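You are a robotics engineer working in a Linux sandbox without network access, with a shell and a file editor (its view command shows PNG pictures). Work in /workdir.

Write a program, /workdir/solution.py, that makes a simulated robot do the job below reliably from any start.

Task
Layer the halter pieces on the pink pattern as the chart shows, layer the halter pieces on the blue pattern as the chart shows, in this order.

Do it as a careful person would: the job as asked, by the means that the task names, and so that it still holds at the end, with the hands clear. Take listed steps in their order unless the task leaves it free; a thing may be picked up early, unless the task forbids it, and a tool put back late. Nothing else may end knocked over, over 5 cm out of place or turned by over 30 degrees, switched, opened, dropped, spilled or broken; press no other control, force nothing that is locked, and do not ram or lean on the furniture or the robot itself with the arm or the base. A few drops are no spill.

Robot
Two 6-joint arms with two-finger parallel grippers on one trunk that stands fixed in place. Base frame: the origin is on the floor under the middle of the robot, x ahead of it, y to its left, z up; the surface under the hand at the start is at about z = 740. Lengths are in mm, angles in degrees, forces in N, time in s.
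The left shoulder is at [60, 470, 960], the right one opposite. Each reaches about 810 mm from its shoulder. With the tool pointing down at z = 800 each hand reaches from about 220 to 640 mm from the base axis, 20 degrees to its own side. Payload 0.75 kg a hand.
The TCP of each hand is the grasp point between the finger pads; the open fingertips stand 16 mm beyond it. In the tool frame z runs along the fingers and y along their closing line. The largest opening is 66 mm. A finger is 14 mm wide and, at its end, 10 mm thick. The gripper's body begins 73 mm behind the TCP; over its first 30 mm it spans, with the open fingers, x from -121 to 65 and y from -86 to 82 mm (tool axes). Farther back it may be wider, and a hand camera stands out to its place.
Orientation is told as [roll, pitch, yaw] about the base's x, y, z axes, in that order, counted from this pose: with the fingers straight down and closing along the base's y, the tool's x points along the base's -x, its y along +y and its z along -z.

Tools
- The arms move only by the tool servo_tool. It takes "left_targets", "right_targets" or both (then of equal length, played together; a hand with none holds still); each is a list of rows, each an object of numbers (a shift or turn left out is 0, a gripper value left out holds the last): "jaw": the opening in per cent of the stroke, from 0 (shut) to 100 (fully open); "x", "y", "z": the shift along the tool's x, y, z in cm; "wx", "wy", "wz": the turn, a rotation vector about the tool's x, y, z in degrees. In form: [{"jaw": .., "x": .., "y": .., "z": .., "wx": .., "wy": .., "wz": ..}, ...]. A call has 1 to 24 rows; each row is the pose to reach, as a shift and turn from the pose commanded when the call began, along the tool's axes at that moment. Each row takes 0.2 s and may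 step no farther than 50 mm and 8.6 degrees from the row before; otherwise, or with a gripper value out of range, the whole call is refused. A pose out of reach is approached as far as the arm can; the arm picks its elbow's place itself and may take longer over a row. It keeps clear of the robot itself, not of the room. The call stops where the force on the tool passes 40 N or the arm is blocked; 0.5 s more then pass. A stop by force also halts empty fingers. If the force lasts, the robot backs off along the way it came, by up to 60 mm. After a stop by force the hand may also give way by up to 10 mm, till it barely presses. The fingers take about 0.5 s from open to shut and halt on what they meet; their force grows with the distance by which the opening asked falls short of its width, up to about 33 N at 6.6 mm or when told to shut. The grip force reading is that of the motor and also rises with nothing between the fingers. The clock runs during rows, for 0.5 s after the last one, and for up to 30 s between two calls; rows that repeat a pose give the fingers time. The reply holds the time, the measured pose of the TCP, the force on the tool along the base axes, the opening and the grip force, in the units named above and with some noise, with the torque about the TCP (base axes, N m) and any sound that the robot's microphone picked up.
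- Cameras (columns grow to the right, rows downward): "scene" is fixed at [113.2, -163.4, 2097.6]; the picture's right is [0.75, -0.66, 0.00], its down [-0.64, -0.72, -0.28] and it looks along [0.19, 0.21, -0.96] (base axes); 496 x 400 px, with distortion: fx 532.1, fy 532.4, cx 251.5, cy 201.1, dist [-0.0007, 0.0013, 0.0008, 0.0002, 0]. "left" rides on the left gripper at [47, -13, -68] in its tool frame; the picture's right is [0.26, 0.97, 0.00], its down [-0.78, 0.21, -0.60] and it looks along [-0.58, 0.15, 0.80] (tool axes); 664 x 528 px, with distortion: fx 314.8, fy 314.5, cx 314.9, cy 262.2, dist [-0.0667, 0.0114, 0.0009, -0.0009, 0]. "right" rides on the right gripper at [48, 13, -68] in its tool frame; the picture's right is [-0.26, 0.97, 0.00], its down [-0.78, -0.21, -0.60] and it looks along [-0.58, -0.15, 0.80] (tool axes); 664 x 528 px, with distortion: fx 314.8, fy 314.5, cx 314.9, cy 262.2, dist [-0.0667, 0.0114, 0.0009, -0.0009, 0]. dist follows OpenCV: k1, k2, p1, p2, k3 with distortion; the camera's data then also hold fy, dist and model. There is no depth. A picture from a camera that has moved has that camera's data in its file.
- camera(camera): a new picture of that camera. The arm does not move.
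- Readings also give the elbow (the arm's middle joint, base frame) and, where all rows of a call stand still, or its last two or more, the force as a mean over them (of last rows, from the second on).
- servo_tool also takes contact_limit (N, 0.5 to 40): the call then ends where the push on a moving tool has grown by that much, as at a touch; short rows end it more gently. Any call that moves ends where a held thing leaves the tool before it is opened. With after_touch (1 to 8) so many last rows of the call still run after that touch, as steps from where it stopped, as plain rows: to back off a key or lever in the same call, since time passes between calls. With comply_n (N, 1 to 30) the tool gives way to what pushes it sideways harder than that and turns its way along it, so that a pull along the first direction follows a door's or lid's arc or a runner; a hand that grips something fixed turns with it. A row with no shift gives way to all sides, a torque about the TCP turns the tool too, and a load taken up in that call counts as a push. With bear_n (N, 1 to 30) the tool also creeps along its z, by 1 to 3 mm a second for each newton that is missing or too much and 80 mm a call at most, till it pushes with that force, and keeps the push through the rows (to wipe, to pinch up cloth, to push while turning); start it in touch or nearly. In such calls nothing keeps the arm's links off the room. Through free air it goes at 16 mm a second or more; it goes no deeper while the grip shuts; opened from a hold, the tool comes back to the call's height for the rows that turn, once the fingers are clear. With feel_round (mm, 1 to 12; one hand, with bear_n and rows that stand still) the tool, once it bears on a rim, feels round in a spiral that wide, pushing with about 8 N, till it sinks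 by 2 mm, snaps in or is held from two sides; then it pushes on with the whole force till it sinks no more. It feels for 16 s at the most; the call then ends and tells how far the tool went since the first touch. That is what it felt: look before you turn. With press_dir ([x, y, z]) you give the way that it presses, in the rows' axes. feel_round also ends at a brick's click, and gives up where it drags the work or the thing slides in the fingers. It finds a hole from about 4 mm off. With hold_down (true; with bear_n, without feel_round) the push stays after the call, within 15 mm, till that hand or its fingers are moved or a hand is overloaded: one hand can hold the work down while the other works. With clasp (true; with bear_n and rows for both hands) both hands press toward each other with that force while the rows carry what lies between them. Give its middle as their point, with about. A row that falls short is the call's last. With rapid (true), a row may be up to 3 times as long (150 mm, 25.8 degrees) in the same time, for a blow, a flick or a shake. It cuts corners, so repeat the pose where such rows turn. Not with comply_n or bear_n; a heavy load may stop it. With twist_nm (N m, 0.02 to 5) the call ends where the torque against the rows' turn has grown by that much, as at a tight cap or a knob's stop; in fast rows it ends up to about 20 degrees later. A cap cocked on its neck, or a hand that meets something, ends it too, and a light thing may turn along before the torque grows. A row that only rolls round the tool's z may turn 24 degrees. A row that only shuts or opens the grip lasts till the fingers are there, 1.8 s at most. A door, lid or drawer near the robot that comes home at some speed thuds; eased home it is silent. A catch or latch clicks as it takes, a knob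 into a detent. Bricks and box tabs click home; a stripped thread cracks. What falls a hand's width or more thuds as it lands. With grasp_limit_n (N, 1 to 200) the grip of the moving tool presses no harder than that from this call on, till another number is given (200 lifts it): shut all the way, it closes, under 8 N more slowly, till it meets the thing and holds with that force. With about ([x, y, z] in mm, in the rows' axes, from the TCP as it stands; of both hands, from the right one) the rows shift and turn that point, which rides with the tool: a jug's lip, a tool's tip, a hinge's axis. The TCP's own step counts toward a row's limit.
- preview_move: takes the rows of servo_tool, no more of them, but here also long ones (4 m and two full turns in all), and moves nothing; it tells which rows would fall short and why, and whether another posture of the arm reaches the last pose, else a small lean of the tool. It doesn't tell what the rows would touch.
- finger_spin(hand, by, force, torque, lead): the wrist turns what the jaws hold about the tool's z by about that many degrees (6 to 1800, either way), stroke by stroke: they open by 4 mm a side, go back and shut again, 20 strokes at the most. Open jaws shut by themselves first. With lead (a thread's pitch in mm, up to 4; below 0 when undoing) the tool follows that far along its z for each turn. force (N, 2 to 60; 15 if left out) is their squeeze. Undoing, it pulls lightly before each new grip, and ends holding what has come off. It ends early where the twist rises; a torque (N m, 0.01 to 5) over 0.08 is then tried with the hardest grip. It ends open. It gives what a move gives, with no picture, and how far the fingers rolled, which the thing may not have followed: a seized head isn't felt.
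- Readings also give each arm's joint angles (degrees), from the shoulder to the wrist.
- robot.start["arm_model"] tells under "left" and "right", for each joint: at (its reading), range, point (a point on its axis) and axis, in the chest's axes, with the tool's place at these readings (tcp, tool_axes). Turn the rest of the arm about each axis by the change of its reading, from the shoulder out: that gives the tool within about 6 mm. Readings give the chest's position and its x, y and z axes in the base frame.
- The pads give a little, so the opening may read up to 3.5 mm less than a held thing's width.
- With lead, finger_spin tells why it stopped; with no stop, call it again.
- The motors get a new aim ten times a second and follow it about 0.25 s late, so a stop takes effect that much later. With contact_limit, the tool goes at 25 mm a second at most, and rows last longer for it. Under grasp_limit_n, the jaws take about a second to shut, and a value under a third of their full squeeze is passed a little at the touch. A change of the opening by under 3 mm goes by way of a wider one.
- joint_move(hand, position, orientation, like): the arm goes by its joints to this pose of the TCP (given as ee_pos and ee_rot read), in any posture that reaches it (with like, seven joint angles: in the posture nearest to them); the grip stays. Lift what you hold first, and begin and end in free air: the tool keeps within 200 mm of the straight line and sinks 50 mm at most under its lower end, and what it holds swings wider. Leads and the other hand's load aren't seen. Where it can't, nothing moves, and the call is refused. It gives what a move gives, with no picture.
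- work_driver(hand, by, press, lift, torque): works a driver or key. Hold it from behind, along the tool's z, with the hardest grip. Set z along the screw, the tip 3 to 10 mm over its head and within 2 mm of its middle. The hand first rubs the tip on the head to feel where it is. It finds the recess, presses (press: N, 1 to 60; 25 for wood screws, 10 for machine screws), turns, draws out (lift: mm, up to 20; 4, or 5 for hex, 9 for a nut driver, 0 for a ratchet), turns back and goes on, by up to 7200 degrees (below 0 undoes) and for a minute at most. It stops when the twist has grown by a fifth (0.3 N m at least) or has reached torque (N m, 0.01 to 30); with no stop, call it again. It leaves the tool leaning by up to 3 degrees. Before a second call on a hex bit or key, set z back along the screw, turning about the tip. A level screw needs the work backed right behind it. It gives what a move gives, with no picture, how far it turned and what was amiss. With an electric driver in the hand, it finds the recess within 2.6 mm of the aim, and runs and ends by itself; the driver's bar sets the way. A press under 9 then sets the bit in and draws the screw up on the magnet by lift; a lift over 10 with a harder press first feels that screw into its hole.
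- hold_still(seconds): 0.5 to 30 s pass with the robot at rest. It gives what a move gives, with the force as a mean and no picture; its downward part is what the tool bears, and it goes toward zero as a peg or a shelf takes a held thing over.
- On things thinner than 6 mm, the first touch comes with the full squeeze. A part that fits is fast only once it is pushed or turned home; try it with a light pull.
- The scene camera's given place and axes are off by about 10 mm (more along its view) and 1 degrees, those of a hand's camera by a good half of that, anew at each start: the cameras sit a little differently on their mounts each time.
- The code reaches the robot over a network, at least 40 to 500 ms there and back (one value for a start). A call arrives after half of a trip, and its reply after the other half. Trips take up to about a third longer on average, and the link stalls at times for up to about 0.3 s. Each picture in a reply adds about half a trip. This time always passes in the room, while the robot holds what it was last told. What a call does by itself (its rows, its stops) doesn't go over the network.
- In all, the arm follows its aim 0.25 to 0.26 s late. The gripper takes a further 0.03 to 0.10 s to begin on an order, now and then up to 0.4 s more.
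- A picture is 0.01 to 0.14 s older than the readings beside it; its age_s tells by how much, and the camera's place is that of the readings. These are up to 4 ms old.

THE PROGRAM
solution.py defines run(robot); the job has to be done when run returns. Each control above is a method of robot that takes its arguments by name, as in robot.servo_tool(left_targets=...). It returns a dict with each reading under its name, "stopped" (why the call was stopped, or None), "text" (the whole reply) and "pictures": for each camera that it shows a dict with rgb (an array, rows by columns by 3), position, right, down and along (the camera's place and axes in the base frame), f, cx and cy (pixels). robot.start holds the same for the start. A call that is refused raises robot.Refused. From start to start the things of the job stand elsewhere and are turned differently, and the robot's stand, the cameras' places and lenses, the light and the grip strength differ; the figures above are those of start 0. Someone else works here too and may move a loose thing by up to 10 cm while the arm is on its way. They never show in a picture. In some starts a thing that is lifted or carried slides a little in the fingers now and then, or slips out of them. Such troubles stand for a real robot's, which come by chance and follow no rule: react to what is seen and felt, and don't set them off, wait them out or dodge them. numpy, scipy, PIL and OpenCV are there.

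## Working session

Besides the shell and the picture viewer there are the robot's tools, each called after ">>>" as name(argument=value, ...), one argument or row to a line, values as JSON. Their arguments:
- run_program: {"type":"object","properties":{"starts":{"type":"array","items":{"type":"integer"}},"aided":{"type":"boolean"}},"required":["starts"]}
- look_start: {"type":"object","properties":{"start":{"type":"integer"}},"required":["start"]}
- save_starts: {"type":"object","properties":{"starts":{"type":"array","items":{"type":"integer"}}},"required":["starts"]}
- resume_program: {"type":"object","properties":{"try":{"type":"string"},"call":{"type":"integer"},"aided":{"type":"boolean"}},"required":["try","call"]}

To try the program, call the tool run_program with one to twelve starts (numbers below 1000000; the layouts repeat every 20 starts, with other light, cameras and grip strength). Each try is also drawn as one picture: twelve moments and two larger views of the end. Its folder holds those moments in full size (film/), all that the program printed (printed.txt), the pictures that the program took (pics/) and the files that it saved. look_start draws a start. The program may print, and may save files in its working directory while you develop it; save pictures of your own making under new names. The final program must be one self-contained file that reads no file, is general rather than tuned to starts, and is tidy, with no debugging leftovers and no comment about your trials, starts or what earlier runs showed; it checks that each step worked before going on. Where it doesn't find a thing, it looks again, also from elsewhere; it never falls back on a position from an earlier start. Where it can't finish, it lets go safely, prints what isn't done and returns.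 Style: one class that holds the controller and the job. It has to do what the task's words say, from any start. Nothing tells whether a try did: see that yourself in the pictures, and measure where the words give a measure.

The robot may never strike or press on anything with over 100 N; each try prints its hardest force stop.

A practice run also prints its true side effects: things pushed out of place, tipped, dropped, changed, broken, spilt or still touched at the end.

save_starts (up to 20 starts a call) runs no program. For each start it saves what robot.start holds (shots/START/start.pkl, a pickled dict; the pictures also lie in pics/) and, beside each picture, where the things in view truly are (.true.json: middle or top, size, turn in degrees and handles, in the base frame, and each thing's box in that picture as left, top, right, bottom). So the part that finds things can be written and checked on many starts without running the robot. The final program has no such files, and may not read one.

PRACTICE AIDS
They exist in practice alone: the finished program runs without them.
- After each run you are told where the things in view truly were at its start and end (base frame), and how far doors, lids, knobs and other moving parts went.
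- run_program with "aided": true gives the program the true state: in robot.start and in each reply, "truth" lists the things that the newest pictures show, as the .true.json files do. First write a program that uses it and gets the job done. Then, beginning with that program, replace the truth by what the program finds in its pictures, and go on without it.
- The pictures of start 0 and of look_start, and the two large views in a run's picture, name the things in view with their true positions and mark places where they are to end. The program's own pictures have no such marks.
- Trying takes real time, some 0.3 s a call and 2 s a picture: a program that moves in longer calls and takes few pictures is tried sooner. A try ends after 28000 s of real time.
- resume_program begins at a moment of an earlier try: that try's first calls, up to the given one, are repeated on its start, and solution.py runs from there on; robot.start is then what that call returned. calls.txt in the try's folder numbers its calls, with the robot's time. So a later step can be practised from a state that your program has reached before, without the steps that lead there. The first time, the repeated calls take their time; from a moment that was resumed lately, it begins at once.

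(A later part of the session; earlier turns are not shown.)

```bash
cd /workdir && cat dev/p3.py | head -420
```

```text
    # ---------------------------------------------------------------- taking hold

    def can_reach(self, arm, place, axes):
        q, miss = self.solve(arm, place, axes, arm.aim)
        if miss > 1:
            return False
        row = self.row(arm.command, *self.chain(arm, q)[:2], arm.jaw)
        return "fall short" not in self.robot.preview_move(**{arm.name + "_targets": [row]})["text"]

    @staticmethod
    def stances(arm, point, yaw):
        """Skews from a yaw and pitches in which the hand reaches a point of the mat, the best first."""
        yaws, pitches = yaw + STANCES[:, 0], STANCES[:, 1]
        back = np.column_stack([np.sin(pitches) * np.cos(yaws), np.sin(pitches) * np.sin(yaws), np.cos(pitches)])
        return STANCES[np.linalg.norm(np.r_[point, MAT_Z] + WRIST * back - arm.points[1], axis=1) < REACH - 5]

    def land(self, arm, point, axes):
        """Lowers the fingertips till they bear lightly on the mat."""
        for height, step in ((14, 20), (8, 4), (3.5, 4)):
            stopped = self.move(arm, raised(point, MAT_Z + height), axes, step=step)
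            if stopped and self.tip_pose(arm)[0][2] > MAT_Z + 5:
                raise GiveUp(f"the {arm.name} hand was stopped: {stopped[:90]}")
            if height > 10:
                self.settle(arm, 1.5, 1)
        force = arm.name + "_wrist_force"
        free, give = self.state[force][2], np.clip((self.outward(arm, point)[0] / 330) ** 2, 0.6, 2.5)
        for _ in range(14):
            place, turn = self.tip_pose(arm)
            step = max(0.7 * (place[2] - MAT_Z - 0.5), give)
            arm.aim = arm.aim + self.solve(arm, place - step * UP, turn, arm.q)[0] - arm.q
            stopped = self.send(arm, [(*self.led(arm), arm.jaw)])
            height = self.tip_pose(arm)[0][2]
            if place[2] - height > 0.5 * step and height > MAT_Z + 1.5:
                free = self.state[force][2]
            if stopped or (self.state[force][2] - free > 4 and place[2] - height < 0.3 * step):
                return

    def stack_under(self, point):
        """The stack that open fingers at a point would come down on, if any."""
        for stack in self.stacks.values():
            border = placed(OUTLINE * SIZES[stack.colour], stack.pose).astype(np.float32)
            if cv2.pointPolygonTest(border, tuple(map(float, point)), True) > -6:
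                return stack
        return None

    def look_down(self, arm, thing, corner, floor):
        """How far the corner under the fingers lies from where it was seen."""
        picture, size = self.robot.camera(camera=arm.name)["pictures"][arm.name], SIZES[thing.kind]
        view, tip = self.view_of(arm, picture, *self.camera_pose(arm, arm.q)), size * TIPS[corner]
        found = self.fit_outline(view, thing.face, size, thing.pose, lambda *_: floor + CLOTH_THICKNESS,
                                 (14, 7, 3, 2, 2), (tip, 60))
        shift = placed(tip, found.pose) - placed(tip, thing.pose)
        if found.filled < 0.4 or np.linalg.norm(shift) > (20 if found.fit > 0.6 else 8):
            raise GiveUp(f"the {thing.kind} piece has moved")
        return shift * (found.fit > 0.6)

    def close_on(self, arm, point, axes, creep, floor, soft):
        """Sets the fingertips down at a point, to which they creep as they bear on the mat, and shuts them."""
        if floor > MAT_Z:
            self.move(arm, raised(point, floor + 8), axes, step=10)
            self.move(arm, raised(point, floor + 1), axes, step=3)
            self.settle(arm)
        else:
            self.land(arm, point - creep, axes)
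            miss = self.tip_pose(arm)[0][:2] - point + 0.4 * creep
            if abs(miss @ axes[:2, 0]) > 2 or abs(miss @ axes[:2, 1]) > 3.5:
                self.land(arm, point - creep - 0.8 * miss, axes)
        for count in range(5):
            self.grip(arm, 0, grasp_limit_n=200 if soft else 10)
            if count and self.state[arm.name + "_grasp_force"] > (14 if soft else 7):
                return

    def pinch(self, arm, thing, station, facing=1, corner=0, leeway=np.inf):
        """Takes a piece by a corner, with a finger on the mat to either side, so that it rises between them.

        The hand faces the way the corner points, or with facing -1 the other way. It takes hold anew if it is more
        than leeway off the station, its distance from the tip, or has a bunch of cloth. Returns where it grips.
        """
        soft, pose = thing.kind != "cup", joined(thing.pose, CORNERS[corner])
        apex, ahead, opening = placed(APEX * SIZES[thing.kind], pose), turned([1, 0], pose[2]), 48 if soft else STROKE
        distance, bearing = self.outward(arm, apex)
        creep = turned([np.interp(distance, [400, 560, 660], [0.5, 2, 5]), 0], bearing)
        yaw = self.wound(arm, apex, pose[2] + (facing < 0) * np.pi)
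        stances = self.stances(arm, apex - station * ahead, yaw) + [yaw, 0]
        if not len(stances):
            raise GiveUp(f"the {thing.kind} piece is out of reach")
        self.cross(arm, np.r_[max(apex[0], STAND_X + 70), apex[1], 860, stances[0]], jaw=opening, rest=0)
        for stance in stances:
            axes = tool_axes(*stance)
            edge = 6 * axes[:2, 2] @ ahead  # a leaning fingertip meets the cloth with its edge
            point = apex - (station - edge) * ahead
            if self.can_reach(arm, raised(point - creep - [7, 0], MAT_Z - 4), axes):
                break
        else:
            raise GiveUp(f"the {thing.kind} piece lies too near the robot")
        floor = self.top_of(self.stack_under(point))
        self.travel(arm, np.r_[max(point[0], STAND_X + 50), point[1], 830, stance], rest=0)

        for allowed in leeway * np.array([1, 1.3, np.inf]):
            self.travel(arm, np.r_[point - creep, 789, stance], rest=2)
            shift = self.look_down(arm, thing, corner, floor)
            self.close_on(arm, point + shift, axes, creep, floor, soft)
            place = self.tip_pose(arm)[0]
            depth = (apex + shift - place[:2]) @ ahead + edge
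            if max(abs(depth - station), 4 * (self.state[arm.name + "_opening"] - 1.6)) < allowed:
                break
            self.move(arm, place + 4 * UP, axes, step=4, touching=True)
            self.grip(arm, opening)
            point = point + 0.8 * (depth - station) * ahead
        stopped = self.move(arm, place + 14 * UP, axes, step=6)
        if stopped or depth < 4 or self.state[arm.name + "_opening"] < 0.8:
            self.move(arm, place + 4 * UP, axes, step=6)
            self.let_go(arm)
            raise GiveUp(f"the fingers got no firm hold of the {thing.kind} piece")
        arm.load, self.plan[thing.blob] = thing.kind, list(TONES).index("mat")
        return SimpleNamespace(at=within(place[:2] - shift, pose) * [1, 0], skew=wrap(stance[0] - pose[2]),
                               pitch=stance[1], height=place[2] - floor)

    def let_go(self, arm, opening=30.0, forward=6.0, rise=45.0):
        """Opens, and draws the fingers up and a little the way the hand faces."""
        arm.load = None
        self.grip(arm, opening)
        away = raised(turned([forward, 0], arm.turn[0]), rise)
        self.travel(arm, np.r_[self.aimed(arm)[0] + away, arm.turn], step=12, rest=0)

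    # ---------------------------------------------------------------- towing the gold

    @staticmethod
    def bent_track(start, bend, radius, run):
        """The poses of a piece that is towed round a bend and then straight on."""
        arc = radius * abs(bend)
        way = np.linspace(0, arc + run, 13)
        headings = start[2] + bend * np.minimum(way / max(arc, 1), 1)
        middle = (headings[1:] + headings[:-1]) / 2
        steps = np.diff(way)[:, None] * np.column_stack([np.cos(middle), np.sin(middle)])
        return trailing(placed(AXLE, start) + np.vstack([[0, 0], np.cumsum(steps, axis=0)]), headings)

    @staticmethod
    def smooth_track(start, end):
        """The poses of a piece that is towed along a curve which runs out straight into a pose."""
        span = np.linalg.norm(placed(AXLE, end) - placed(AXLE, start))
        knots = np.array([placed(AXLE + [span * share, 0], pose)
                          for share, pose in ((0, start), (0.22, start), (-0.55, end), (-0.3, end), (0, end))])
        t = np.linspace(0, 1, 19)[:, None]
        for _ in range(4):
            ahead = np.diff(knots, axis=-2)
            knots = knots[..., :-1, :] + t[..., None] * ahead
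        return trailing(knots[:, 0], np.unwrap(np.r_[start[2], np.arctan2(ahead[:, 0, 1], ahead[:, 0, 0])])[1:])

    def room_for(self, piece):
        """How far each cell of the plan is from anything but bare mat and from any other piece; the mat's bounds."""
        own = ndimage.binary_dilation(piece.blob, iterations=3)
        taken = np.any([thing.blob for kind in LAYERS for thing in self.things(kind)], axis=0) & ~own
        bare, free = (ndimage.distance_transform_edt(area) * PLAN_CELL for area in (self.shows("mat") | own, ~taken))
        low, high = np.percentile(self.cells[bare > 4], [0.2, 99.8], axis=0) + [[-6], [6]]
        return SimpleNamespace(bare=bare, free=free, low=low, high=high, missing=self.missing(piece))

    @staticmethod
    def lack(distances, points, wanted):
        """The share of the room wanted round some points that is missing."""
        cells = np.moveaxis((points - PLAN_CORNER) / PLAN_CELL, -1, 0)
        return np.mean(np.clip(1 - ndimage.map_coordinates(distances, cells, order=1) / wanted, 0, 1), axis=-1)

    @staticmethod
    def too_near(pose):
        """The cost of taking a piece by a corner that lies close to the stand."""
        return 50 * max(STAND_X + 32 + 45 * abs(np.sin(pose[2])) - placed(APEX, pose)[0], 0)

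    def rate(self, room, corner, track, flip=False):
        """A tow by a corner with the hand that suits it best, the pose in which it leaves the piece, and its cost."""
        last = joined(track[-1], [-2 * APEX[0] - FLIP_GAIN, 0, np.pi]) if flip else track[-1]
        swept = along(BODY, np.vstack([track, last]))
        grip, hands = placed(APEX, track[0]), along(np.array([[FLIP_LEAD if flip else TOW_LEAD, 0]]), track)[:, 0]
        fingers = placed(FINGER_ROOM, track[0])
        cost = (900 * self.lack(room.free, swept[-1], 10) + 1200 * self.lack(room.free, swept, 6).max()
                + 600 * self.lack(room.bare, fingers[:, None], 6).max() + 220 * self.lack(room.bare, fingers, 22)
                + 20 * np.abs(swept - np.clip(swept, room.low, room.high)).sum(2).mean(1).max()
                + 8 * max(min(STAND_X + 36, hands[0, 0]) - hands[:, 0].min(), 0)
                + self.too_near(track[0]) + 150 * (flip and corner != 0) + 20 * max(room.missing[corner] - 10, 0))
        points = np.vstack([grip, hands, placed(APEX, last) if flip else hands[-1]])
        headings, options = np.r_[track[0, 2], track[:, 2], track[-1, 2]], []
        for arm in self.arms.values():
            x, y = (points - arm.points[1, :2]).T
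            distance = np.hypot(x, y)
            strain = (flip * 0.5 * max(distance[-1] - 570, 0) + 2 * max(distance.max() - 640, 0)
                      + 2 * max(190 - distance.min(), 0))
            for facing in (1, -1):
                yaws = headings + (facing < 0) * np.pi
                twist, stances = np.abs(np.unwrap(wrap(yaws - np.arctan2(y, x)))), self.stances(arm, grip, yaws[0])
                if len(stances) and twist[0] < WRIST_TURN - 0.1 and twist.max() < WRIST_TURN + 0.2:
                    awkward = facing > 0 if flip else facing < 0 and corner != 0
                    options.append((strain + 100 * np.abs(stances[0]).sum() + 3 * twist.max()
                                    + 200 * max(twist.max() - WRIST_TURN, 0) + 120 * awkward, arm.name, facing))
        strain, hand, facing = min(options, default=(np.inf, HANDS[0], 1))
        return SimpleNamespace(arm=self.arms[hand], facing=facing, corner=corner, track=track, flip=flip, home=False,
                               result=joined(last, inverse(CORNERS[-corner if flip else corner])), cost=cost + strain)

    def way_home(self, room, pose, stack):
        """The best tow from a pose onto a stack. Only a long and nearly straight one brings a piece in line."""
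        tows = []
        for corner in (1, -1):
            track = self.smooth_track(joined(pose, CORNERS[corner]), joined(stack.pose, CORNERS[corner]))
            steps = np.linalg.norm(np.diff(along(AXLE[None], track)[:, 0], axis=0), axis=1) + 1e-3
            curvature = np.abs(np.diff(track[:, 2]) / steps).max()
            tow = self.rate(room, corner, track) if curvature < 1 / 25 else SimpleNamespace(cost=np.inf)
            tow.cost += 8000 * max(curvature - 1 / 300, 0) + 0.6 * max(170 - steps.sum(), 0) + 0.05 * steps.sum()
            tow.home = True
            tows.append(tow)
        return min(tows, key=lambda tow: tow.cost)

    def next_tow(self, piece, stack):
        """Tows a piece home if it can; else turns it over or shifts it, to where it has a good way on."""
        room, upside_down = self.room_for(piece), piece.face == "glitter"
        flip = upside_down and self.too_near(piece.pose) < FAIR_TOW
        best = SimpleNamespace(cost=np.inf) if upside_down else self.way_home(room, piece.pose, stack)
        if best.cost < FAIR_TOW:
            return best
        tows = []
        for corner in (0, 1, -1):
            for bend, radius, run in itertools.product(np.radians(np.arange(-108, 109, 12)), (70, 140, 280), range(0, 280, 20)):
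                if radius * abs(bend) + run < 300 and (bend or radius == 70):
                    tow = self.rate(room, corner, self.bent_track(joined(piece.pose, CORNERS[corner]), bend, radius, run), flip)
                    tow.cost += 25 * abs(bend) + 0.03 * run + (0 if flip else FAIR_TOW)
                    tows.append(tow)
        for tow in sorted(tows, key=lambda tow: tow.cost):
            if tow.cost > best.cost:
                break
            if upside_down and not flip:
                tow.cost += self.too_near(tow.result - [16, 0, 0]) + 100 * abs(wrap(tow.result[2] - piece.pose[2]))
            else:
                tow.cost += self.way_home(room, tow.result, stack).cost
            best = min(best, tow, key=lambda tow: tow.cost)
        if best.cost == np.inf:
            raise GiveUp("there is no way to tow the gold piece")
        return best

    def take_corner(self, piece, tow):
        """Takes hold for a tow. Returns the hand's pitch, and a function that gives its stops over poses of the piece."""
        self.park(self.other(tow.arm))
        hold = self.pinch(tow.arm, piece, 6.5, tow.facing, tow.corner, leeway=1.3 if tow.flip else 2.0)
        yaw = tow.arm.turn[0] - wrap(hold.skew, np.pi) - tow.track[0, 2]
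        return hold.pitch, lambda pose, back, height, lean: np.r_[placed(hold.at - [back, 0], pose), MAT_Z + height,
                                                                  yaw + pose[2], lean]

    def turn_over(self, piece, tow):
        """Drags a piece by a lifted corner, turns it like a page, and lets the corner fall."""
        arm, track, lean = tow.arm, tow.track[::2], -tow.facing * FLIP_LEAN
        pitch, over = self.take_corner(piece, tow)
        pitches = pitch * np.clip(1 - np.arange(len(track)) / 4, 0, 1)
        self.travel(arm, *[over(pose, slack(FLIP_HEIGHT), FLIP_HEIGHT, pitch) for pose, pitch in zip(track, pitches)],
                    step=11, rest=2)
        arc = ((113, 68, lean / 4), (173, 62, 0.75 * lean), (203, 45, lean), (228, 28, lean))
        self.travel(arm, *[over(track[-1], *stop) for stop in arc], step=10)
        self.let_go(arm, opening=50, forward=-30 * tow.facing, rise=42)

    def unroll(self, piece, corner):
        """Sweeps a corner that lies folded over back into its place, with the fingertips just clear of the piece."""
        pose = joined(piece.pose, CORNERS[corner])
        arm = self.nearest_arm(placed(APEX, pose), placed(AXLE, pose))
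        bearing = self.outward(arm, pose)[1]
        yaw, low = bearing + wrap(pose[2] - bearing, np.pi), self.top_of(self.stack_under(pose[:2])) + 11
        stops = [np.r_[placed([x, 0], pose), low + rise, yaw] for x, rise in ((-55, 40), (-55, 0), (70, 0), (80, 40))]
        stops = np.maximum(stops, [STAND_X + 45, -np.inf, 0, -np.inf])
        self.park(self.other(arm))
        self.cross(arm, stops[0] + [0, 0, 60, 0], jaw=22, rest=0)
        self.travel(arm, *stops[:2], step=15, rest=2)
        self.travel(arm, *stops[2:], step=10, rest=0)

    def tow(self, piece, tow):
        """Drags a piece by a lifted corner, and lets the corner fall."""
        arm, track, lean, lift = tow.arm, tow.track[::2], -tow.facing * TOW_LEAN, 3 * tow.home
        pitch, over = self.take_corner(piece, tow)
        if tow.home:
            lag = [TOW_LAG, 0, np.clip(BEND_LAG * (track[-1, 2] - track[0, 2]), -0.04, 0.04)]
            track = self.smooth_track(track[0], joined(track[-1], lag))[::2]

        # Pulling makes a ridge behind the lifted corner. Peeling the piece back, before and after, rolls it out.
        peel = ((25, 25, pitch), (60, 45, lean / 3), (90, 50, lean / 1.5), (50, 50, lean / 1.2))
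        self.travel(arm, *[over(track[0], *stop) for stop in peel], step=11, rest=0)
        self.travel(arm, *[over(pose, slack(TOW_HEIGHT), TOW_HEIGHT + lift, lean) for pose in track], step=11, rest=2)
        peel = ((45, 60), (145, 56), (45, 55), (slack(TOW_HEIGHT) + 3, TOW_HEIGHT))
        self.travel(arm, *[over(track[-1], back, height + lift, lean) for back, height in peel], step=10, rest=2)
        self.settle(arm)
        self.let_go(arm, opening=16, forward=0)

    # ---------------------------------------------------------------- laying

    def find_stack(self, view, stack):
        """Finds a stack again by its pattern's rim, or first by its top if it has been moved."""
        def rim_near(pose):
            return self.fit_outline(view, stack.colour, SIZES[stack.colour], pose, self.rim_height(view), (6, 4, 2.5, 2, 2))

        self.draw_plan(view)
        found = rim_near(stack.pose)
        for top in self.things(LAYERS[stack.layers - 1] if stack.layers else stack.colour) if found.fit < 0.45 else []:
            if np.linalg.norm(top.middle - stack.pose[:2]) < 130:
                moved = rim_near(self.fit_thing(view, top, stack.pose[2], self.top_of(stack)).pose)
                found = max(found, moved, key=lambda fitted: fitted.fit)
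        if found.fit > 0.45 and self.worst_miss(found.pose, stack.pose) > 5:
            stack.pose = found.pose

    def watch(self, arm, stack):
        """Sets the other hand's camera beside a stack. Returns a function that takes a view from there."""
        eye = self.other(arm)
        x, y = placed([-74, -152 * arm.side], stack.pose)
        forward = max(STAND_X + 60 - x, 0)
        self.cross(eye, [x + forward, y, 941, 0, forward / 250, arm.side * np.radians(35)], jaw=STROKE, rest=2)
        first = self.look(eye)
        self.find_stack(first, stack)
        return lambda: self.view_of(eye, self.robot.camera(camera=eye.name)["pictures"][eye.name], first.place, first.axes)

    @staticmethod
    def worst_miss(pose, goal, size=1.0):
        return np.linalg.norm(placed(size * OUTLINE, pose) - placed(size * OUTLINE, goal), axis=1).max()

    def draw_in(self, arm, hold, stack):
        """Spreads a hanging piece by dragging it over the stand's top, and draws it from there toward the stack."""
        def on_axis(x, z, pitch=0.0):
            y = stack.pose[1] + (x - stack.pose[0]) * np.tan(stack.pose[2])
            return np.array([x, y, z, stack.pose[2] + hold.skew, pitch])

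        self.travel(arm, on_axis(STAND_X + 90, CARRY_Z), on_axis(STAND_X + 75, STAND_Z + 94), step=20, rest=0)
        self.travel(arm, on_axis(STAND_X + 40, STAND_Z + 60), on_axis(STAND_X - 60, STAND_Z + 60), step=10)
        take_view = self.watch(arm, stack)

        # The piece's base must leave the stand before its middle lies down, so the hand stays higher for a near stack.
        pitch, home = max(hold.pitch, np.radians(-12)), placed(hold.at, stack.pose)[0]
        high = np.interp(home, [STAND_X + 170, STAND_X + 215], [22, 0])
        self.travel(arm, on_axis(STAND_X + 5, STAND_Z + 58), on_axis(STAND_X + 45, STAND_Z + 32),
                    on_axis(STAND_X + 75, STAND_Z - 13 + high), on_axis(STAND_X + 130, STAND_Z - 37 + high, pitch),
                    on_axis(max(home - 52, STAND_X + 147), self.top_of(stack) + LAY_HEIGHT + 0.7 * high, pitch), step=9, rest=2)
        return take_view

    def steer(self, arm, hold, face, stack, take_view):
        """Drags a piece home on a stack, swinging the hand out to bring its base in line. Returns its last fit."""
        floor, grip, goal = self.top_of(stack), hold.at + [3, 0], stack.pose - [0, PARALLAX * arm.side, 0]
        length, home = grip[0] - AXLE[0], AXLE[0] - 1.2
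        axle = within(self.tip_pose(arm)[0][:2], goal) * [1, 0] - [length, 0]
        rests, earlier = [32, 18, 8, 2, 0, 0], []
        while True:
            view, tip = take_view(), self.tip_pose(arm)[0]
            way = tip[:2] - placed(axle, goal)
            angle, lift = np.arctan2(way[1], way[0]), tip[2] - floor
            guess = np.r_[tip[:2] - turned(hold.at - [slack(lift), 0], angle), angle]
            guesses = [guess] + [pose + tip * [1, 1, 0] for pose in earlier]
            found = max((self.fit_held(view, face, stack, pose, lift) for pose in guesses), key=lambda fitted: fitted.fit)
            earlier = [found.pose - tip * [1, 1, 0]]
            axle, held = within(placed([AXLE, grip], found.pose if found.fit > 0.3 else guess), goal)
            short = home - axle[0]
            rests = [rest for rest in rests if rest < max(short - 3, 1)]
            folded = found.fit < 0.17 and found.filled < 0.65
            if folded or not rests or (len(rests) == 1 and short < 1.5 and abs(held[1]) < 2):
                return found
            rest = rests.pop(0)
            swing = np.clip(-axle[1] * (length / max(short - 4, 14) - 0.5), -16, 16) if rest > 2 else 0.0
            lead = np.sqrt(length ** 2 - min(abs(swing - axle[1]), 60) ** 2)
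            ends = axle[0] + np.clip(short - rest, 0, 3), max(home - rest, axle[0])
            steps = [np.array([x + lead + slack(lift), swing]) - held for x in ends]
            self.travel(arm, *[np.r_[tip[:2] + turned(step * [1, 0.85], goal[2]), floor + LAY_HEIGHT, arm.turn]
                               for step in steps], step=5, rest=2)

    def lay(self, arm, piece, stack):
        """Takes a piece of cloth to a stack. If it doesn't come to lie flat and in place, it is drawn in once more."""
        hold = self.pinch(arm, piece, station=8.0)
        for allowed in (15, 18, 22):
            place, (yaw, pitch, _) = self.aimed(arm)[0], arm.turn
            peel = ((15, 21, 1), (40, 71, 0.7), (60, CARRY_Z - place[2], 0.3))
            self.travel(arm, *[np.r_[place + raised(turned([-back, 0], yaw - hold.skew), rise), yaw, pitch * share]
                               for back, rise, share in peel], step=14, rest=0)
            found = self.steer(arm, hold, piece.face, stack, self.draw_in(arm, hold, stack))
            if found.fit > 0.4 and found.filled > 0.6 and self.worst_miss(found.pose, stack.pose) < allowed:
                break
        self.let_go(arm, forward=0)

    @staticmethod
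    def cup_place(stack):
        return np.r_[placed(0.7 * (1 - SIZES["cup"]) * CENTROID, stack.pose), stack.pose[2]]

    def set_cup(self, arm, cup, stack):
        """Carries the cup level, and sets it down in the middle of a stack."""
        size, hold = SIZES["cup"], self.pinch(arm, cup, station=10.0)
        self.travel(arm, np.r_[self.aimed(arm)[0][:2], 850, arm.turn], step=15, rest=0)
        take_view = self.watch(arm, stack)
        goal = self.cup_place(stack)
        floor = self.top_of(stack) + hold.height
        stop = np.r_[placed(hold.at, goal), floor + 7, goal[2] + hold.skew, hold.pitch]
        self.travel(arm, stop + [0, 0, 850 - stop[2], 0, 0], stop + [0, 0, 25, 0, 0], step=25, rest=0)
        self.travel(arm, stop, step=6, rest=2)
        self.settle(arm)
        z = self.tip_pose(arm)[0][2] - hold.height + 2
        found = self.fit_outline(take_view(), "cup", size, goal, lambda *_: z, (14, 7, 3, 2, 2), (-size * APEX, 80))
        if found.fit > 0.45 and self.worst_miss(found.pose, goal, size) > 14:
            stop[:2] = placed(within(stop[:2], found.pose), goal)
            stop[3] += wrap(goal[2] - found.pose[2])
            self.travel(arm, stop, step=5)
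        self.travel(arm, stop - [0, 0, 3, 0, 0], step=3)
        self.let_go(arm, opening=60, forward=0)

    # ---------------------------------------------------------------- truing up

    def stroke(self, point, way, floor):
        """Rolls a hand over, sets the side of one fingertip lightly on a piece, and slides it, if the hand gets there."""
        arm = self.nearest_arm(point)
        self.park(self.other(arm))
        self.cross(arm, np.r_[max(point[0], STAND_X + 70), point[1], 880], jaw=STROKE, rest=0)
        for side in (1, -1) if way[1] > 0 else (-1, 1):
            roll = -side * np.radians(44)
            at = raised(point, floor) - self.leaned(arm, raised(point, floor), 0, 0, roll) @ [0, side * (STROKE / 2 + 10), -1.2]
            axes = self.leaned(arm, at, 0, 0, roll)
            if all(self.can_reach(arm, at + raised(end - [5, 0], -2), axes) for end in (0 * way, way)):
                break
        else:
            return
        self.travel(arm, np.r_[at + 45 * UP, 0, 0, roll], np.r_[at + 13 * UP, 0, 0, roll], step=20)
        self.settle(arm, 1, 2)
        for height in (7, 3.5):
            self.move(arm, at + height * UP, axes, step=4)
        give = np.clip((self.outward(arm, point)[0] / 330) ** 2, 0.6, 2.5)
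        forces = [self.state[arm.name + "_wrist_force"][2]]
        for _ in range(14):
```

```bash
cd /workdir && sed -n 420,560p dev/p3.py
```

```text
        for _ in range(14):
            start = self.nudge(arm, -np.clip(give / 1.5, 0.6, 1.0) * UP)
            forces.append(self.state[arm.name + "_wrist_force"][2])
            if len(forces) > 3 and (forces[-2:] > np.median(forces[:-2]) + [1.2, 3]).all():
                break
        count, rise = int(np.linalg.norm(way) / 3) + 1, 0.0
        for done in range(1, count + 1):
            moved = self.nudge(arm, raised(way / count, rise)) - start
            lag = (way * done / count - moved[:2]) @ unit(way)
            rise = give / 2 if lag > 5 else -moved[2] if moved[2] > 0.4 and lag < 2 else 0.0
        for rise in (1.5 * give, 1.5 * give, 3):
            self.nudge(arm, rise * UP)
        self.move(arm, self.aimed(arm)[0] + 40 * UP, step=12, touching=True)

    def view_stack(self, stack):
        view = self.look_at(self.nearest_arm(stack.pose[:2]), placed(CENTROID, stack.pose))
        self.find_stack(view, stack)
        return view

    def true_up(self, kind, stack):
        """Looks how a piece of cloth lies on a stack, and strokes its corners into place. Returns whether they are."""
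        z = self.top_of(stack) + CLOTH_THICKNESS
        for allowed in (8.5, 9.5, 11, 14):
            corners = self.find_corners(self.view_stack(stack), FACES[kind][-1], stack.pose, z)
            if corners is None:
                return False
            goals = placed(TIPS, stack.pose)
            misses = np.linalg.norm(goals - corners, axis=1)
            if misses.max() < allowed or misses.max() > 32 or allowed > 11:
                return misses.max() < allowed
            worst = np.argmax(misses + 0.4 * ((goals - corners) * unit(goals - goals.mean(0))).sum(1))
            self.stroke(corners[worst] + 26 * unit(corners.mean(0) - corners[worst]),
                        (goals - corners)[worst] / max(1, misses[worst] / 20), z)

    def cup_sits(self, stack):
        size, z = SIZES["cup"], self.top_of(stack) + CLOTH_THICKNESS
        view, goal = self.view_stack(stack), self.cup_place(stack)
        found = self.fit_outline(view, "cup", size, goal, lambda *_: z)
        return found.fit > 0.45 and self.worst_miss(found.pose, goal, size) < 14

    # ---------------------------------------------------------------- the job

    def choose(self, kind, stack):
        """The loose thing of a kind that belongs to a stack: as many as are needed, and of them the nearest to it."""
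        others = [other for other in self.stacks.values() if other is not stack and kind in LAYERS[other.layers:]]
        for _ in range(2):
            found = self.loose(kind)[:1 + len(others)]
            if len(found) > len(others):
                break
            self.survey()
        if not found:
            raise GiveUp(f"no loose {kind} piece is to be seen")
        return min(found, key=lambda thing: np.linalg.norm(thing.middle - stack.pose[:2])
                   - sum(np.linalg.norm(thing.middle - other.pose[:2]) for other in others))

    def advance(self, piece, stack):
        """Takes a piece one step on its way to a stack. Returns the pose in which it should lie then."""
        missing, allowed, self.just_turned = self.missing(piece), 20 if self.just_turned else 50, False
        if piece.kind != "cup" and missing.max() > allowed:
            self.unroll(piece, missing.argmax())
            return piece.pose
        if piece.kind == "gold":  # it crumples when it hangs, so it is never carried
            tow = self.next_tow(piece, stack)
            (self.turn_over if tow.flip else self.tow)(piece, tow)
            self.just_turned = tow.flip
            return tow.result
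        arm = self.nearest_arm(placed(APEX * SIZES[piece.kind], piece.pose), placed(APEX, stack.pose))
        self.park(self.other(arm))
        (self.set_cup if piece.kind == "cup" else self.lay)(arm, piece, stack)
        return stack.pose

    def add_layer(self, stack):
        kind, heading = LAYERS[stack.layers], stack.pose[2]
        near, trouble = self.choose(kind, stack).middle, f"the {kind} piece did not come to lie flat and in place"
        for _ in range(10):
            try:
                pose = self.advance(self.locate(kind, near, heading), stack)
                near, heading = placed(CENTROID, pose), pose[2]
                if np.linalg.norm(pose[:2] - stack.pose[:2]) < 40 and (
                        self.cup_sits(stack) if kind == "cup" else self.true_up(kind, stack)):
                    stack.layers += 1
                    return
            except GiveUp as reason:
                self.free_hands()
                self.survey()
                near, trouble = self.choose(kind, stack).middle, reason
        raise GiveUp(trouble)

    def free_hands(self):
        """Sets down what a hand still holds, over the mat, and takes both hands out of the way."""
        for arm in sorted(self.arms.values(), key=lambda arm: not arm.load):
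            self.start_afresh(arm)
            if arm.load and self.state[arm.name + "_opening"] > 0.6 and self.aimed(arm)[0][2] > MAT_Z + 75:
                x, y = np.maximum(self.aimed(arm)[0][:2], [STAND_X + 130, -np.inf])
                self.cross(arm, np.r_[x, y, 900, arm.turn], rest=0)
                self.travel(arm, np.r_[x + 40, y, 830], np.r_[x + 110, y, 790], step=15)
            if arm.load or arm.jaw < 20:
                self.let_go(arm)
            self.park(arm)

    def run(self):
        try:
            self.survey(first=True)
            for colour in PATTERNS:
                pattern = self.locate(colour, self.choose_pattern(colour).middle)
                self.stacks[colour] = SimpleNamespace(colour=colour, pose=pattern.pose, layers=0)
            for stack in self.stacks.values():
                while stack.layers < len(LAYERS):
                    self.add_layer(stack)
        except (GiveUp, self.robot.Refused) as reason:
            print(f"Stopped: {reason}.")
        try:
            self.free_hands()
        except (GiveUp, self.robot.Refused) as reason:
            print(f"The hands may not be clear: {reason}.")
        for colour in PATTERNS:
            missing = LAYERS[self.stacks[colour].layers if colour in self.stacks else 0:]
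            print(f"Not done on the {colour} pattern: {', '.join(missing)}." if missing else f"The {colour} pattern is layered.")

    def choose_pattern(self, colour):
        if not self.loose(colour):
            self.survey()
        if not self.loose(colour):
            raise GiveUp(f"the {colour} pattern is not to be seen")
        return self.loose(colour)[0]


def run(robot):
    HalterJob(robot).run()
```

```bash
cd /workdir && cat dev/p2.py && cat dev/dbg.py
```

```text
    # ---------------------------------------------------------------- seeing

    def view_of(self, arm, picture, place, axes):
        """A picture with its camera's pose and its tones."""
        rgb, mat = picture["rgb"].astype(np.float32), self.mat_mask(picture["rgb"])
        if mat.sum() > 3000:
            arm.mat = np.median(rgb[mat], axis=0)
        red, green, blue = cv2.split(np.log((cv2.GaussianBlur(rgb, (0, 0), 0.7) + 5) / (arm.mat + 5)).astype(np.float32))
        ripple = np.abs(red + green - cv2.GaussianBlur(red + green, (0, 0), 4)) / 2
        speckle = cv2.medianBlur(np.minimum(ripple * 2000, 60).astype(np.uint8), 15).astype(np.float32) / 2000
        return SimpleNamespace(arm=arm, picture=picture, place=place, axes=axes, opening=arm.jaw,
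                               tones=cv2.merge([red - green, blue - green, green, speckle]))

    @staticmethod
    def pixels_of(view, points):
        """Where points lie in a view, and whether they are in it and clear of the fingers."""
        arm, pixels = view.arm, project(view.picture, view.place, view.axes, points)
        clear = ((pixels > 2) & (pixels < np.array(view.tones.shape[1::-1]) - 3)).all(-1)
        sight = unit((points - view.place) @ view.axes @ arm.mount_axes.T)
        for side in ([1, 1, 1], [1, -1, 1]):
            edges = (FINGER_EDGES + [0, view.opening / 2, 0]) * side + TIP - arm.mount - arm.expected[21:]
            walls = unit(np.cross(edges[:, 0], edges[:, 1]))
            walls *= np.sign(walls @ edges.mean((0, 1)))[:, None]
            clear &= (sight @ walls.T).min(-1) < -0.025
        return pixels, clear

    def from_above(self, view):
        """The tone that a view shows in each cell of the plan, and how steeply it sees the cell."""
        points = raised(self.cells, MAT_Z + 2)
        pixels, clear = self.pixels_of(view, points)
        tones = sample(cv2.GaussianBlur(view.tones, (0, 0), 1.5), pixels)
        distance = np.linalg.norm((tones[..., None, :] - list(TONES.values())) / TONE_SPREAD, axis=-1)
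        return distance.argmin(-1), clear * unit(view.place - points)[..., 2]

    def draw_plan(self, view, anew=True):
        """Enters a view where it is the steepest; anew, also wherever it is steep enough."""
        tones, worth = self.from_above(view)
        better = worth > np.clip(self.plan_worth, 0.45, 0.72 if anew else 1.0)
        self.plan[better], self.plan_worth[better] = tones[better], worth[better]

    def shows(self, *tones):
        return np.isin(self.plan, [list(TONES).index(tone) for tone in tones])

    def things(self, kind):
        """The things of a kind in the plan, with their middles and their main faces."""
        whole = cv2.contourArea(OUTLINE.astype(np.float32)) * (SIZES[kind] / PLAN_CELL) ** 2
        labels = ndimage.label(ndimage.binary_opening(self.shows(*FACES[kind]), iterations=2))[0]
        ground, found = self.shows("mat", "plain", *PATTERNS), []
        for label in np.nonzero(np.bincount(labels.ravel())[1:] > 0.25 * whole)[0] + 1:
            blob = ndimage.binary_fill_holes(labels == label)
            ring = ndimage.binary_dilation(blob, iterations=8) & ~ndimage.binary_dilation(blob, iterations=3)
            if blob.sum() < 1.7 * whole and ground[ring].mean() > 0.5:
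                face = max(FACES[kind], key=lambda tone: self.shows(tone)[blob].sum())
                found.append(SimpleNamespace(kind=kind, face=face, blob=blob, middle=self.cells[blob].mean(0),
                                             share=blob.sum() / whole))
        return found

    def loose(self, kind):
        """The things of a kind that are not yet part of a stack, the most complete first."""
        taken = [stack.pose[:2] for stack in self.stacks.values() if kind in LAYERS[:stack.layers]]
        free = [thing for thing in self.things(kind) if all(np.linalg.norm(thing.middle - at) > 60 for at in taken)]
        return sorted(free, key=lambda thing: abs(np.log(thing.share)))

    def fit_outline(self, view, face, size, pose, height, spans=(8, 4, 2.5, 2, 2), part=(CENTROID, np.inf)):
        """Draws an outline onto the edges of a face's colour near it, using the part within a radius of a point.

        height gives the heights of points of the rim. Returns the pose, the share of the visible rim that fits,
        and the share of it that has the face's colour just inside.
        """
        points, normals = rim(OUTLINE * size, 150)
        used = np.linalg.norm(points - part[0], axis=1) < part[1]
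        points, normals, pose = points[used], normals[used], np.array(pose, float)
        for span in spans:
            at, out, t = placed(points, pose), turned(normals, pose[2]), np.arange(-span - 2, span + 2.01, 0.25)
            probes = raised(at[:, None] + t[:, None] * out[:, None], np.reshape(height(at, out), (-1, 1)))
            pixels, clear = self.pixels_of(view, probes)
            tones = (sample(view.tones, pixels)[..., :3] - TONES[face][:3]) / (1.6 * TONE_SPREAD[:3])
            likeness = np.exp(-0.5 * (tones ** 2).sum(-1))
            change = np.linalg.norm((tones[:, 12:-4] - tones[:, 4:-12]) * [1, 1, 2], axis=2)
            score = np.sqrt(change) * likeness[:, :-16] * np.clip(1.3 - likeness[:, 16:] / (likeness[:, :-16] + 0.01), 0, 1)
            near = score > 0.6 * score.max(1, keepdims=True)
            miss = t[8:-8][(change * near).argmax(1)]
            visible, strength = clear.all(1), np.clip(score.max(1) / 0.3, 0, 1)
            weight = visible * strength / (1 + (2 * miss / span) ** 2) ** 2
            lever = at - pose[:2]
            jacobian = np.column_stack([out, lever[:, 0] * out[:, 1] - lever[:, 1] * out[:, 0]])
            pose += np.linalg.solve(jacobian.T * weight @ jacobian + np.diag([0.1, 0.1, 300]), jacobian.T * weight @ miss)
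        count = max(visible.sum(), len(points) / 2)
        return SimpleNamespace(pose=pose, fit=np.exp(-0.5 * (miss[visible & (strength > 0.5)] / 1.2) ** 2).sum() / count,
                               filled=(likeness[visible, 0] > 0.2).sum() / count)

    @staticmethod
    def rim_height(view):
        """Where its side faces the camera, a pattern's colour ends at the mat."""
        return lambda at, out: np.where(((view.place[:2] - at) * out).sum(1) > 0, MAT_Z + 1, PATTERN_Z)

    def rough_poses(self, thing):
        """Three poses, one for each corner as the apex, that put the most of a thing's border on its outline."""
        points, normals = rim(OUTLINE * SIZES[thing.kind], 60)
        shifts = thing.middle + np.stack(np.meshgrid(*[np.arange(-42, 43, 3.0)] * 2), -1).reshape(-1, 2)
        shape, found = ndimage.gaussian_filter(thing.blob.astype(np.float32), 1.5), []
        for angle in np.radians(np.arange(0, 360, 5)):
            probes = shifts[:, None] + turned(np.vstack([points - 4 * normals, points + 4 * normals]), angle)
            values = sample(shape, ((probes - PLAN_CORNER) / PLAN_CELL)[..., ::-1])
            scores = values[:, :60].sum(1) - 1.5 * values[:, 60:].sum(1)
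            found.append(np.r_[shifts[scores.argmax()], angle, scores.max()])
        found = np.roll(found, 12 - np.argmax(found, axis=0)[3], axis=0).reshape(3, 24, 4)
        return found[range(3), found[..., 3].argmax(1), :3]

    def fit_thing(self, view, thing, heading, z=MAT_Z + CLOTH_THICKNESS):
        """Gives a thing its pose. Its three corners are much alike; the one toward heading is the likeliest apex."""
        size, height = SIZES[thing.kind], self.rim_height(view) if thing.kind in PATTERNS else lambda *_: z
        fits = [self.fit_outline(view, thing.face, size, pose, height) for pose in self.rough_poses(thing)]
        best = max(fits, key=lambda found: found.fit + 0.06 * np.cos(found.pose[2] - heading))
        thing.pose, thing.fit = np.r_[best.pose[:2], wrap(best.pose[2])], best.fit
        return thing

    @staticmethod
    def missing(piece):
        """How much of each corner of a piece is missing from its place, as when it lies folded over."""
        spots = placed(TIPS[:, None] + np.arange(70)[:, None] * unit(CENTROID - TIPS[:, None]), piece.pose)
        inside = sample(piece.blob.astype(np.float32), ((spots - PLAN_CORNER) / PLAN_CELL)[..., ::-1]) > 0.5
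        return inside.argmax(1) * (piece.fit < 0.7)

    def fit_held(self, view, face, stack, guess, lift):
        """Fits a piece that lies on a stack but for its apex, which is held up by lift."""
        border, normals = rim(OUTLINE * SIZES[stack.colour], 60)

        def height(at, _):
            beyond = ((within(at, stack.pose)[:, None] - border) * normals).sum(2).max(1)
            station = np.linalg.norm(at - placed(APEX, guess), axis=1)
            lying = np.interp(beyond, [5, 35], [self.top_of(stack), MAT_Z]) + CLOTH_THICKNESS
            return lying + lift * np.clip(1 - station / 70, 0, 1) ** 2

        return self.fit_outline(view, face, 1.0, guess, height, (12, 6, 3, 2, 2), (-APEX, 123 if lift < 15 else 107))

    def find_corners(self, view, face, pose, z):
        """Where the three corners of a piece near a pose lie, each found by itself; None if there is no such piece."""
        span = np.arange(-125.0, 126)
        cells = placed(CENTROID, pose) + np.stack(np.meshgrid(span, span, indexing="ij"), -1)
        pixels, clear = self.pixels_of(view, raised(cells, z))
        colours = np.array(list(TONES.values()))[:, :3]
        distance = np.linalg.norm((sample(view.tones, pixels)[..., None, :3] - colours) / TONE_SPREAD[:3], axis=-1)
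        labels = ndimage.label(ndimage.binary_opening(clear & (distance.argmin(-1) == list(TONES).index(face))))[0]
        cloth = cells[labels == np.bincount(labels[85:-85, 85:-85].ravel(), minlength=2)[1:].argmax() + 1]
        if len(cloth) < 3000:
            return None
        corners = []
        for tip, corner in zip(TIPS, CORNERS):
            reach = within(cloth, joined(pose, corner))[:, 0]
            end = cloth[reach > reach.max() - 2].mean(0) + turned([2, 0], pose[2] + corner[2])
            found = self.fit_outline(view, face, 1.0, np.r_[end - turned(tip, pose[2]), pose[2]], lambda *_: z,
                                     (6, 4, 2.5, 2), (tip, 50))
            corners.append(placed(tip, found.pose) if found.fit > 0.5 else end)
        return np.array(corners)

    @staticmethod
    def top_of(stack):
        return PATTERN_Z + CLOTH_THICKNESS * stack.layers if stack else MAT_Z

    def look_at(self, arm, point, yaw=0.0):
        """A view with the point just below the open fingertips, entered in the plan."""
        self.park(self.other(arm))
        sight = arm.mount - TIP + 250 * unit(TIP + [14, 0, 0] - arm.mount)
        yaw, pitch, place = self.wound(arm, point, yaw), np.radians(10), raised(point, 910)
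        for _ in range(4):
            place = (place + raised(point, MAT_Z) - self.leaned(arm, place, yaw, pitch) @ sight) / 2
        self.cross(arm, np.r_[place, yaw, pitch], jaw=STROKE, rest=2)
        view = self.look(arm)
        self.draw_plan(view)
        return view

    def wound(self, arm, point, yaw):
        """The same yaw, wound to where the wrist can reach it."""
        bearing = self.outward(arm, point)[1]
        return bearing + np.clip(wrap(yaw - bearing), -WRIST_TURN, WRIST_TURN)

    def nearest_arm(self, *points):
        return min(self.arms.values(), key=lambda arm: max(self.outward(arm, point)[0] for point in points))

    def locate(self, kind, near, heading=0.0, arm=None):
        """Looks closely at the thing of a kind that was last seen near a point, and follows it if it has moved."""
        for attempt in range(4):
            view = self.look_at(arm or self.nearest_arm(near), near, yaw=[0.0, 0.0, 0.6, -0.6][attempt])
            found = [thing for thing in self.loose(kind) if np.linalg.norm(thing.middle - near) < 140]
            if not found:
                continue
            thing = min(found, key=lambda thing: np.linalg.norm(thing.middle - near))
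            centred, near = np.linalg.norm(thing.middle - near) < 25, thing.middle
            self.fit_thing(view, thing, heading)
            if centred and (thing.fit > 0.6 or attempt > 1):
                return thing
        raise GiveUp(f"the {kind} piece is not where it was")

    # ---------------------------------------------------------------- getting ready

    def prepare(self, arm):
        """Finds the fingertips in the hand's picture, and the arm's errors from three views of the grid."""
        x, y, turn = 380.0, 210.0 * arm.side, -arm.side * np.radians(70)
        self.travel(arm, [x, y, 900], rest=2)
        picture = self.robot.camera(camera=arm.name)["pictures"][arm.name]
        self.find_fingertips(arm, picture, STROKE)
        self.register(arm, picture, arm.q)
        for stop in ([x, y, 835, turn], [x + 40, y - 70 * arm.side, 850, turn / 3.5, np.radians(-15)]):
            self.travel(arm, stop, rest=2)
            self.look(arm)

    def join_frames(self, view):
        """Both arms must count the grid's lines alike: shifts an arm's frame to where its view agrees with the plan."""
        tones, worth = self.from_above(view)
        both, arm = (worth > 0.65) & (self.plan_worth > 0.65), view.arm
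        shifts = [GRID * [i, k] for i in (0, -1, 1) for k in (0, -1, 1)]
        shift = max(shifts, key=lambda way: (np.roll(tones, np.rint(way / PLAN_CELL).astype(int), (0, 1)) == self.plan)[both].sum())
        arm.errors[15:17] += shift
        arm.expected[15:17] += shift
        arm.sightings = [(q, place + raised(shift, 0), axes) for q, place, axes in arm.sightings]
        view.place = view.place + raised(shift, 0)

    def survey(self, first=False):
        """Draws the plan afresh from views of both hands."""
        self.plan_worth[:] = 0
        for arm in self.arms.values():
            self.park(self.other(arm))
            if first:
                self.prepare(arm)
            for count, (x, y) in enumerate(((250, 30), (430, 130), (430, 330), (250, 430), (250, 230))):
                self.cross(arm, [x, y * arm.side, 930, 0, np.radians(8)], jaw=STROKE, rest=2)
                view = self.look(arm)
                if first and count == 0:
                    self.join_frames(view)
                self.draw_plan(view, anew=False)
            if len(arm.sightings) < 3:
                raise GiveUp(f"the {arm.name} hand's camera finds no grid on the mat")



# ======== development layer
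import pickle, time, traceback
np.set_printoptions(precision=1, suppress=True, linewidth=170)
_log = open('log.txt', 'w')
def log(*a): _log.write(' '.join(str(x) for x in a) + '\n'); _log.flush()
PAL = np.array([[60,120,60],[0,215,255],[0,128,128],[255,255,255],[150,190,240],[40,40,40],[200,100,255],[255,150,60],[128,0,128]], np.uint8)
class Spy:
    def __init__(s, robot): s.r = robot; s.start = robot.start; s.truth = robot.start.get('truth'); s.Refused = robot.Refused
    def camera(s, **k):
        r = s.r.camera(**k); s.truth = r.get('truth'); return r
    def __getattr__(s, n): return getattr(s.r, n)
deg = lambda a: round(float(np.degrees(a)), 1)
LIMIT = 1300; KEEP_ON = False; CHOICES = {}
class Dbg(HalterJob):
    n = 0; cur = None; lands = 0
    def t(s): return int(s.state['time_s'])
    def keep(s, view, tag, **more):
        s.n += 1; cv2.imwrite(f'x_{s.n:03d}_{tag}_{view.arm.name}.png', view.picture['rgb'][:, :, ::-1])
        pic = {k: v for k, v in view.picture.items() if k != 'rgb'}
        pickle.dump(dict(pic=pic, place=view.place, axes=view.axes, hand=view.arm.name, shift=view.arm.expected[21:], truth=s.robot.truth, stacks={k: vars(v).copy() for k, v in s.stacks.items()}, **more), open(f'x_{s.n:03d}_{tag}_{view.arm.name}.pkl', 'wb'))
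    def plan_pic(s, tag): s.n += 1; cv2.imwrite(f'p_{s.n:03d}_{tag}.png', PAL[s.plan][::-1, ::-1]); np.save(f'p_{s.n:03d}_{tag}.npy', s.plan.astype(np.int8))
    def true(s, name, near):
        ts = [x for x in s.robot.truth or [] if name in x['name']]
        return min(ts, key=lambda x: np.linalg.norm(np.array(x['centre'][:2]) - near)) if ts else None
    def send(s, arm, poses, **o):
        r = super().send(arm, poses, **o)
        if 'out of reach' in s.state['text']: log('  SHORT', s.state['text'].split('out of reach')[1].split('\n')[0][35:200])
        if r: log('  STOP', arm.name, s.t(), r[:130], s.tip_pose(arm)[0])
        return r
    def grip(s, arm, opening, **o):
        super().grip(arm, opening, **o); s.gs = getattr(s, 'gs', 0) + bool(s.state['stopped'])
        if s.state['stopped'] and 'passed its limit at 40' not in s.state['stopped']: log('  GRIPSTOP', s.state['stopped'][:120])
    def survey(s, first=False):
        super().survey(first); s.plan_pic('survey')
        log('survey', s.t(), [len(a.sightings) for a in s.arms.values()], [a.expected[15:17] for a in s.arms.values()], ' '.join(f"{k[:4]}{len(s.loose(k))}" for k in SIZES))
    def look_at(s, *a, **k): s.cur = super().look_at(*a, **k); return s.cur
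    def locate(s, kind, near, heading=0.0, arm=None):
        n0 = s.t()
        if n0 > LIMIT: raise TimeoutError
        try: t = super().locate(kind, near, heading, arm)
        finally: s.keep(s.cur, 'see' + kind)
        log(f' see {t.face} {s.cur.arm.name[0]} {t.pose[:2]} {deg(t.pose[2])} fit {t.fit:.2f} gone {s.missing(t) if t.fit < 0.7 else ''} top {(s.true(kind, t.middle) or {}).get('top_z', 0):.0f} t{n0} pic {s.n}'); return t
    def pinch(s, arm, thing, *a, **k):
        s.gs = 0; s.lands = 0; s.closes = []
        try: h = super().pinch(arm, thing, *a, **k)
        except GiveUp: log('  nopinch', *s.closes, s.state[arm.name + '_opening']); raise
        log(f"  pinch {arm.name[0]} {h.at[:1] - APEX[0]*SIZES[thing.kind]} h {h.height:.1f} pitch {deg(h.pitch)} skew {deg(wrap(h.skew, np.pi))} o {s.state[arm.name + '_opening']} lands {s.lands} stops {s.gs}", *s.closes); return h
    def close_on(s, arm, point, axes, *a):
        super().close_on(arm, point, axes, *a); s.closes.append(f"{(s.tip_pose(arm)[0][:2] - point) @ axes[:2, 0]:+.1f}/{s.state[arm.name + '_opening']}")
    def land(s, *a): s.lands += 1; super().land(*a)
    def next_tow(s, piece, stack):
        t = super().next_tow(piece, stack); s.plan_pic('lane'); tr = t.track
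        log('  tow', 'home' if t.home else 'flip' if t.flip else 'shift', t.arm.name[0], 'corner', t.corner, 'facing', t.facing, 'bend', deg(tr[-1][2] - tr[0][2]), 'cost', round(t.cost), 'to', t.result[:2], deg(wrap(t.result[2]))); return t
    def choice(s, name, value):
        if not hasattr(s, 'rng'): s.rng = np.random.default_rng(int(s.robot.start['pictures']['left']['rgb'].sum()))
        vs = CHOICES.get(name, [value]); v = vs[s.rng.integers(len(vs))]; len(vs) > 1 and log('  choice', name, v); return v
    def look_down(s, arm, thing, corner, floor):
        try: return super().look_down(arm, thing, corner, floor)
        finally:
            f = s.last; tip = SIZES[thing.kind] * TIPS[corner]; s.keep(s.lastview, 'there'); d = within(placed(tip, f.pose), joined(thing.pose, CORNERS[corner])) - SIZES[thing.kind] * APEX
            if np.linalg.norm(d) > 3 or f.fit < 0.8: log(f"  there {d} f {f.fit:.2f} {f.filled:.2f}")
    def unroll(s, piece, corner): log('  UNROLL', corner); super().unroll(piece, corner)
    def fit_held(s, view, face, stack, guess, lift):
        f = super().fit_held(view, face, stack, guess, lift)
        a, g = within([placed(AXLE, f.pose), placed([70, 0], f.pose)], stack.pose); text = f"{a[0] + 45:.0f}/{a[1]:+.1f}/{g[1]:+.0f} f{f.fit*100:.0f},{f.filled*100:.0f}"
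        if view is not s.hv: s.keep(view, 'held' + face, guess=guess, lift=lift, face=face, colour=stack.colour); s.trail.append(text); s.hv, s.hf = view, f.fit
        elif f.fit > s.hf: s.trail[-1] = text + '*'
        return f
    hv = None
    def steer(s, *a):
        s.trail = []
        try: return super().steer(*a)
        finally: log('  steer', ' | '.join(s.trail))
    def find_stack(s, view, stack):
        p = stack.pose.copy(); s.keep(view, 'stack'); super().find_stack(view, stack); s.rimfit = s.last.fit
        if np.linalg.norm(p[:2] - stack.pose[:2]) > 1.5 or abs(p[2] - stack.pose[2]) > 0.015: log('  stack moved', stack.pose[:2] - p[:2], deg(stack.pose[2] - p[2]), f'{s.rimfit:.2f}')
    def fit_outline(s, view, face, size, *a, **k):
        s.last = super().fit_outline(view, face, size, *a, **k); s.lastview = view
        if face == 'cup' and len(a) > 3: s.keep(view, 'heldcup', z=a[1](0, 0), goal=a[0]); log(f"  cupheld {within(s.last.pose[:2], a[0])} {deg(s.last.pose[2] - a[0][2])} f {s.last.fit:.2f} {s.last.filled:.2f}")
        return s.last
    def tr(s, kind, stack):
        t = s.true(kind, stack.pose[:2]); p = s.true(stack.colour, stack.pose[:2])
        return f"true {np.array(t['centre'][:2]) - p['centre'][:2] + [17, 0]} top {'/'.join(str(round((s.true(k, stack.pose[:2]) or {}).get('top_z', 0))) for k in LAYERS[:LAYERS.index(kind) + 1])}" if t and p else ''
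    def find_corners(s, view, face, pose, z):
        c = super().find_corners(view, face, pose, z); whole = s.fit_outline(view, face, 1.0, pose, lambda *_: z)
        log(f"LIES {s.st.colour} {face}", None if c is None else (c - placed(TIPS, pose)).round().astype(int).tolist(), f"f whole {whole.fit:.2f} rim {s.rimfit:.2f} {s.tr(s.kind, s.st)} pic {s.n}"); return c
    def stroke(s, point, way, floor):
        log('  stroke', within(point, s.st.pose), way); super().stroke(point, way, floor)
    def true_up(s, kind, stack):
        s.kind, s.st = kind, stack; ok = super().true_up(kind, stack); log('RESULT', stack.colour, kind, ok, s.t()); return ok or KEEP_ON
    def cup_sits(s, stack):
        ok = super().cup_sits(stack); f = s.last
        log(f"RESULT {stack.colour} cup {ok} {within(f.pose[:2], s.cup_place(stack))} {deg(f.pose[2] - stack.pose[2])} f {f.fit:.2f} {s.tr('cup', stack)} t{s.t()}"); return ok or KEEP_ON
    def free_hands(s):
        e = traceback.format_exc()
        if 'GiveUp' in e or 'Dropped' in e: log('TROUBLE', e.strip().split('\n')[-1][-170:])
        super().free_hands()
def run(robot):
    try: Dbg(Spy(robot)).run()
    except Exception: log(traceback.format_exc()[-900:])
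```

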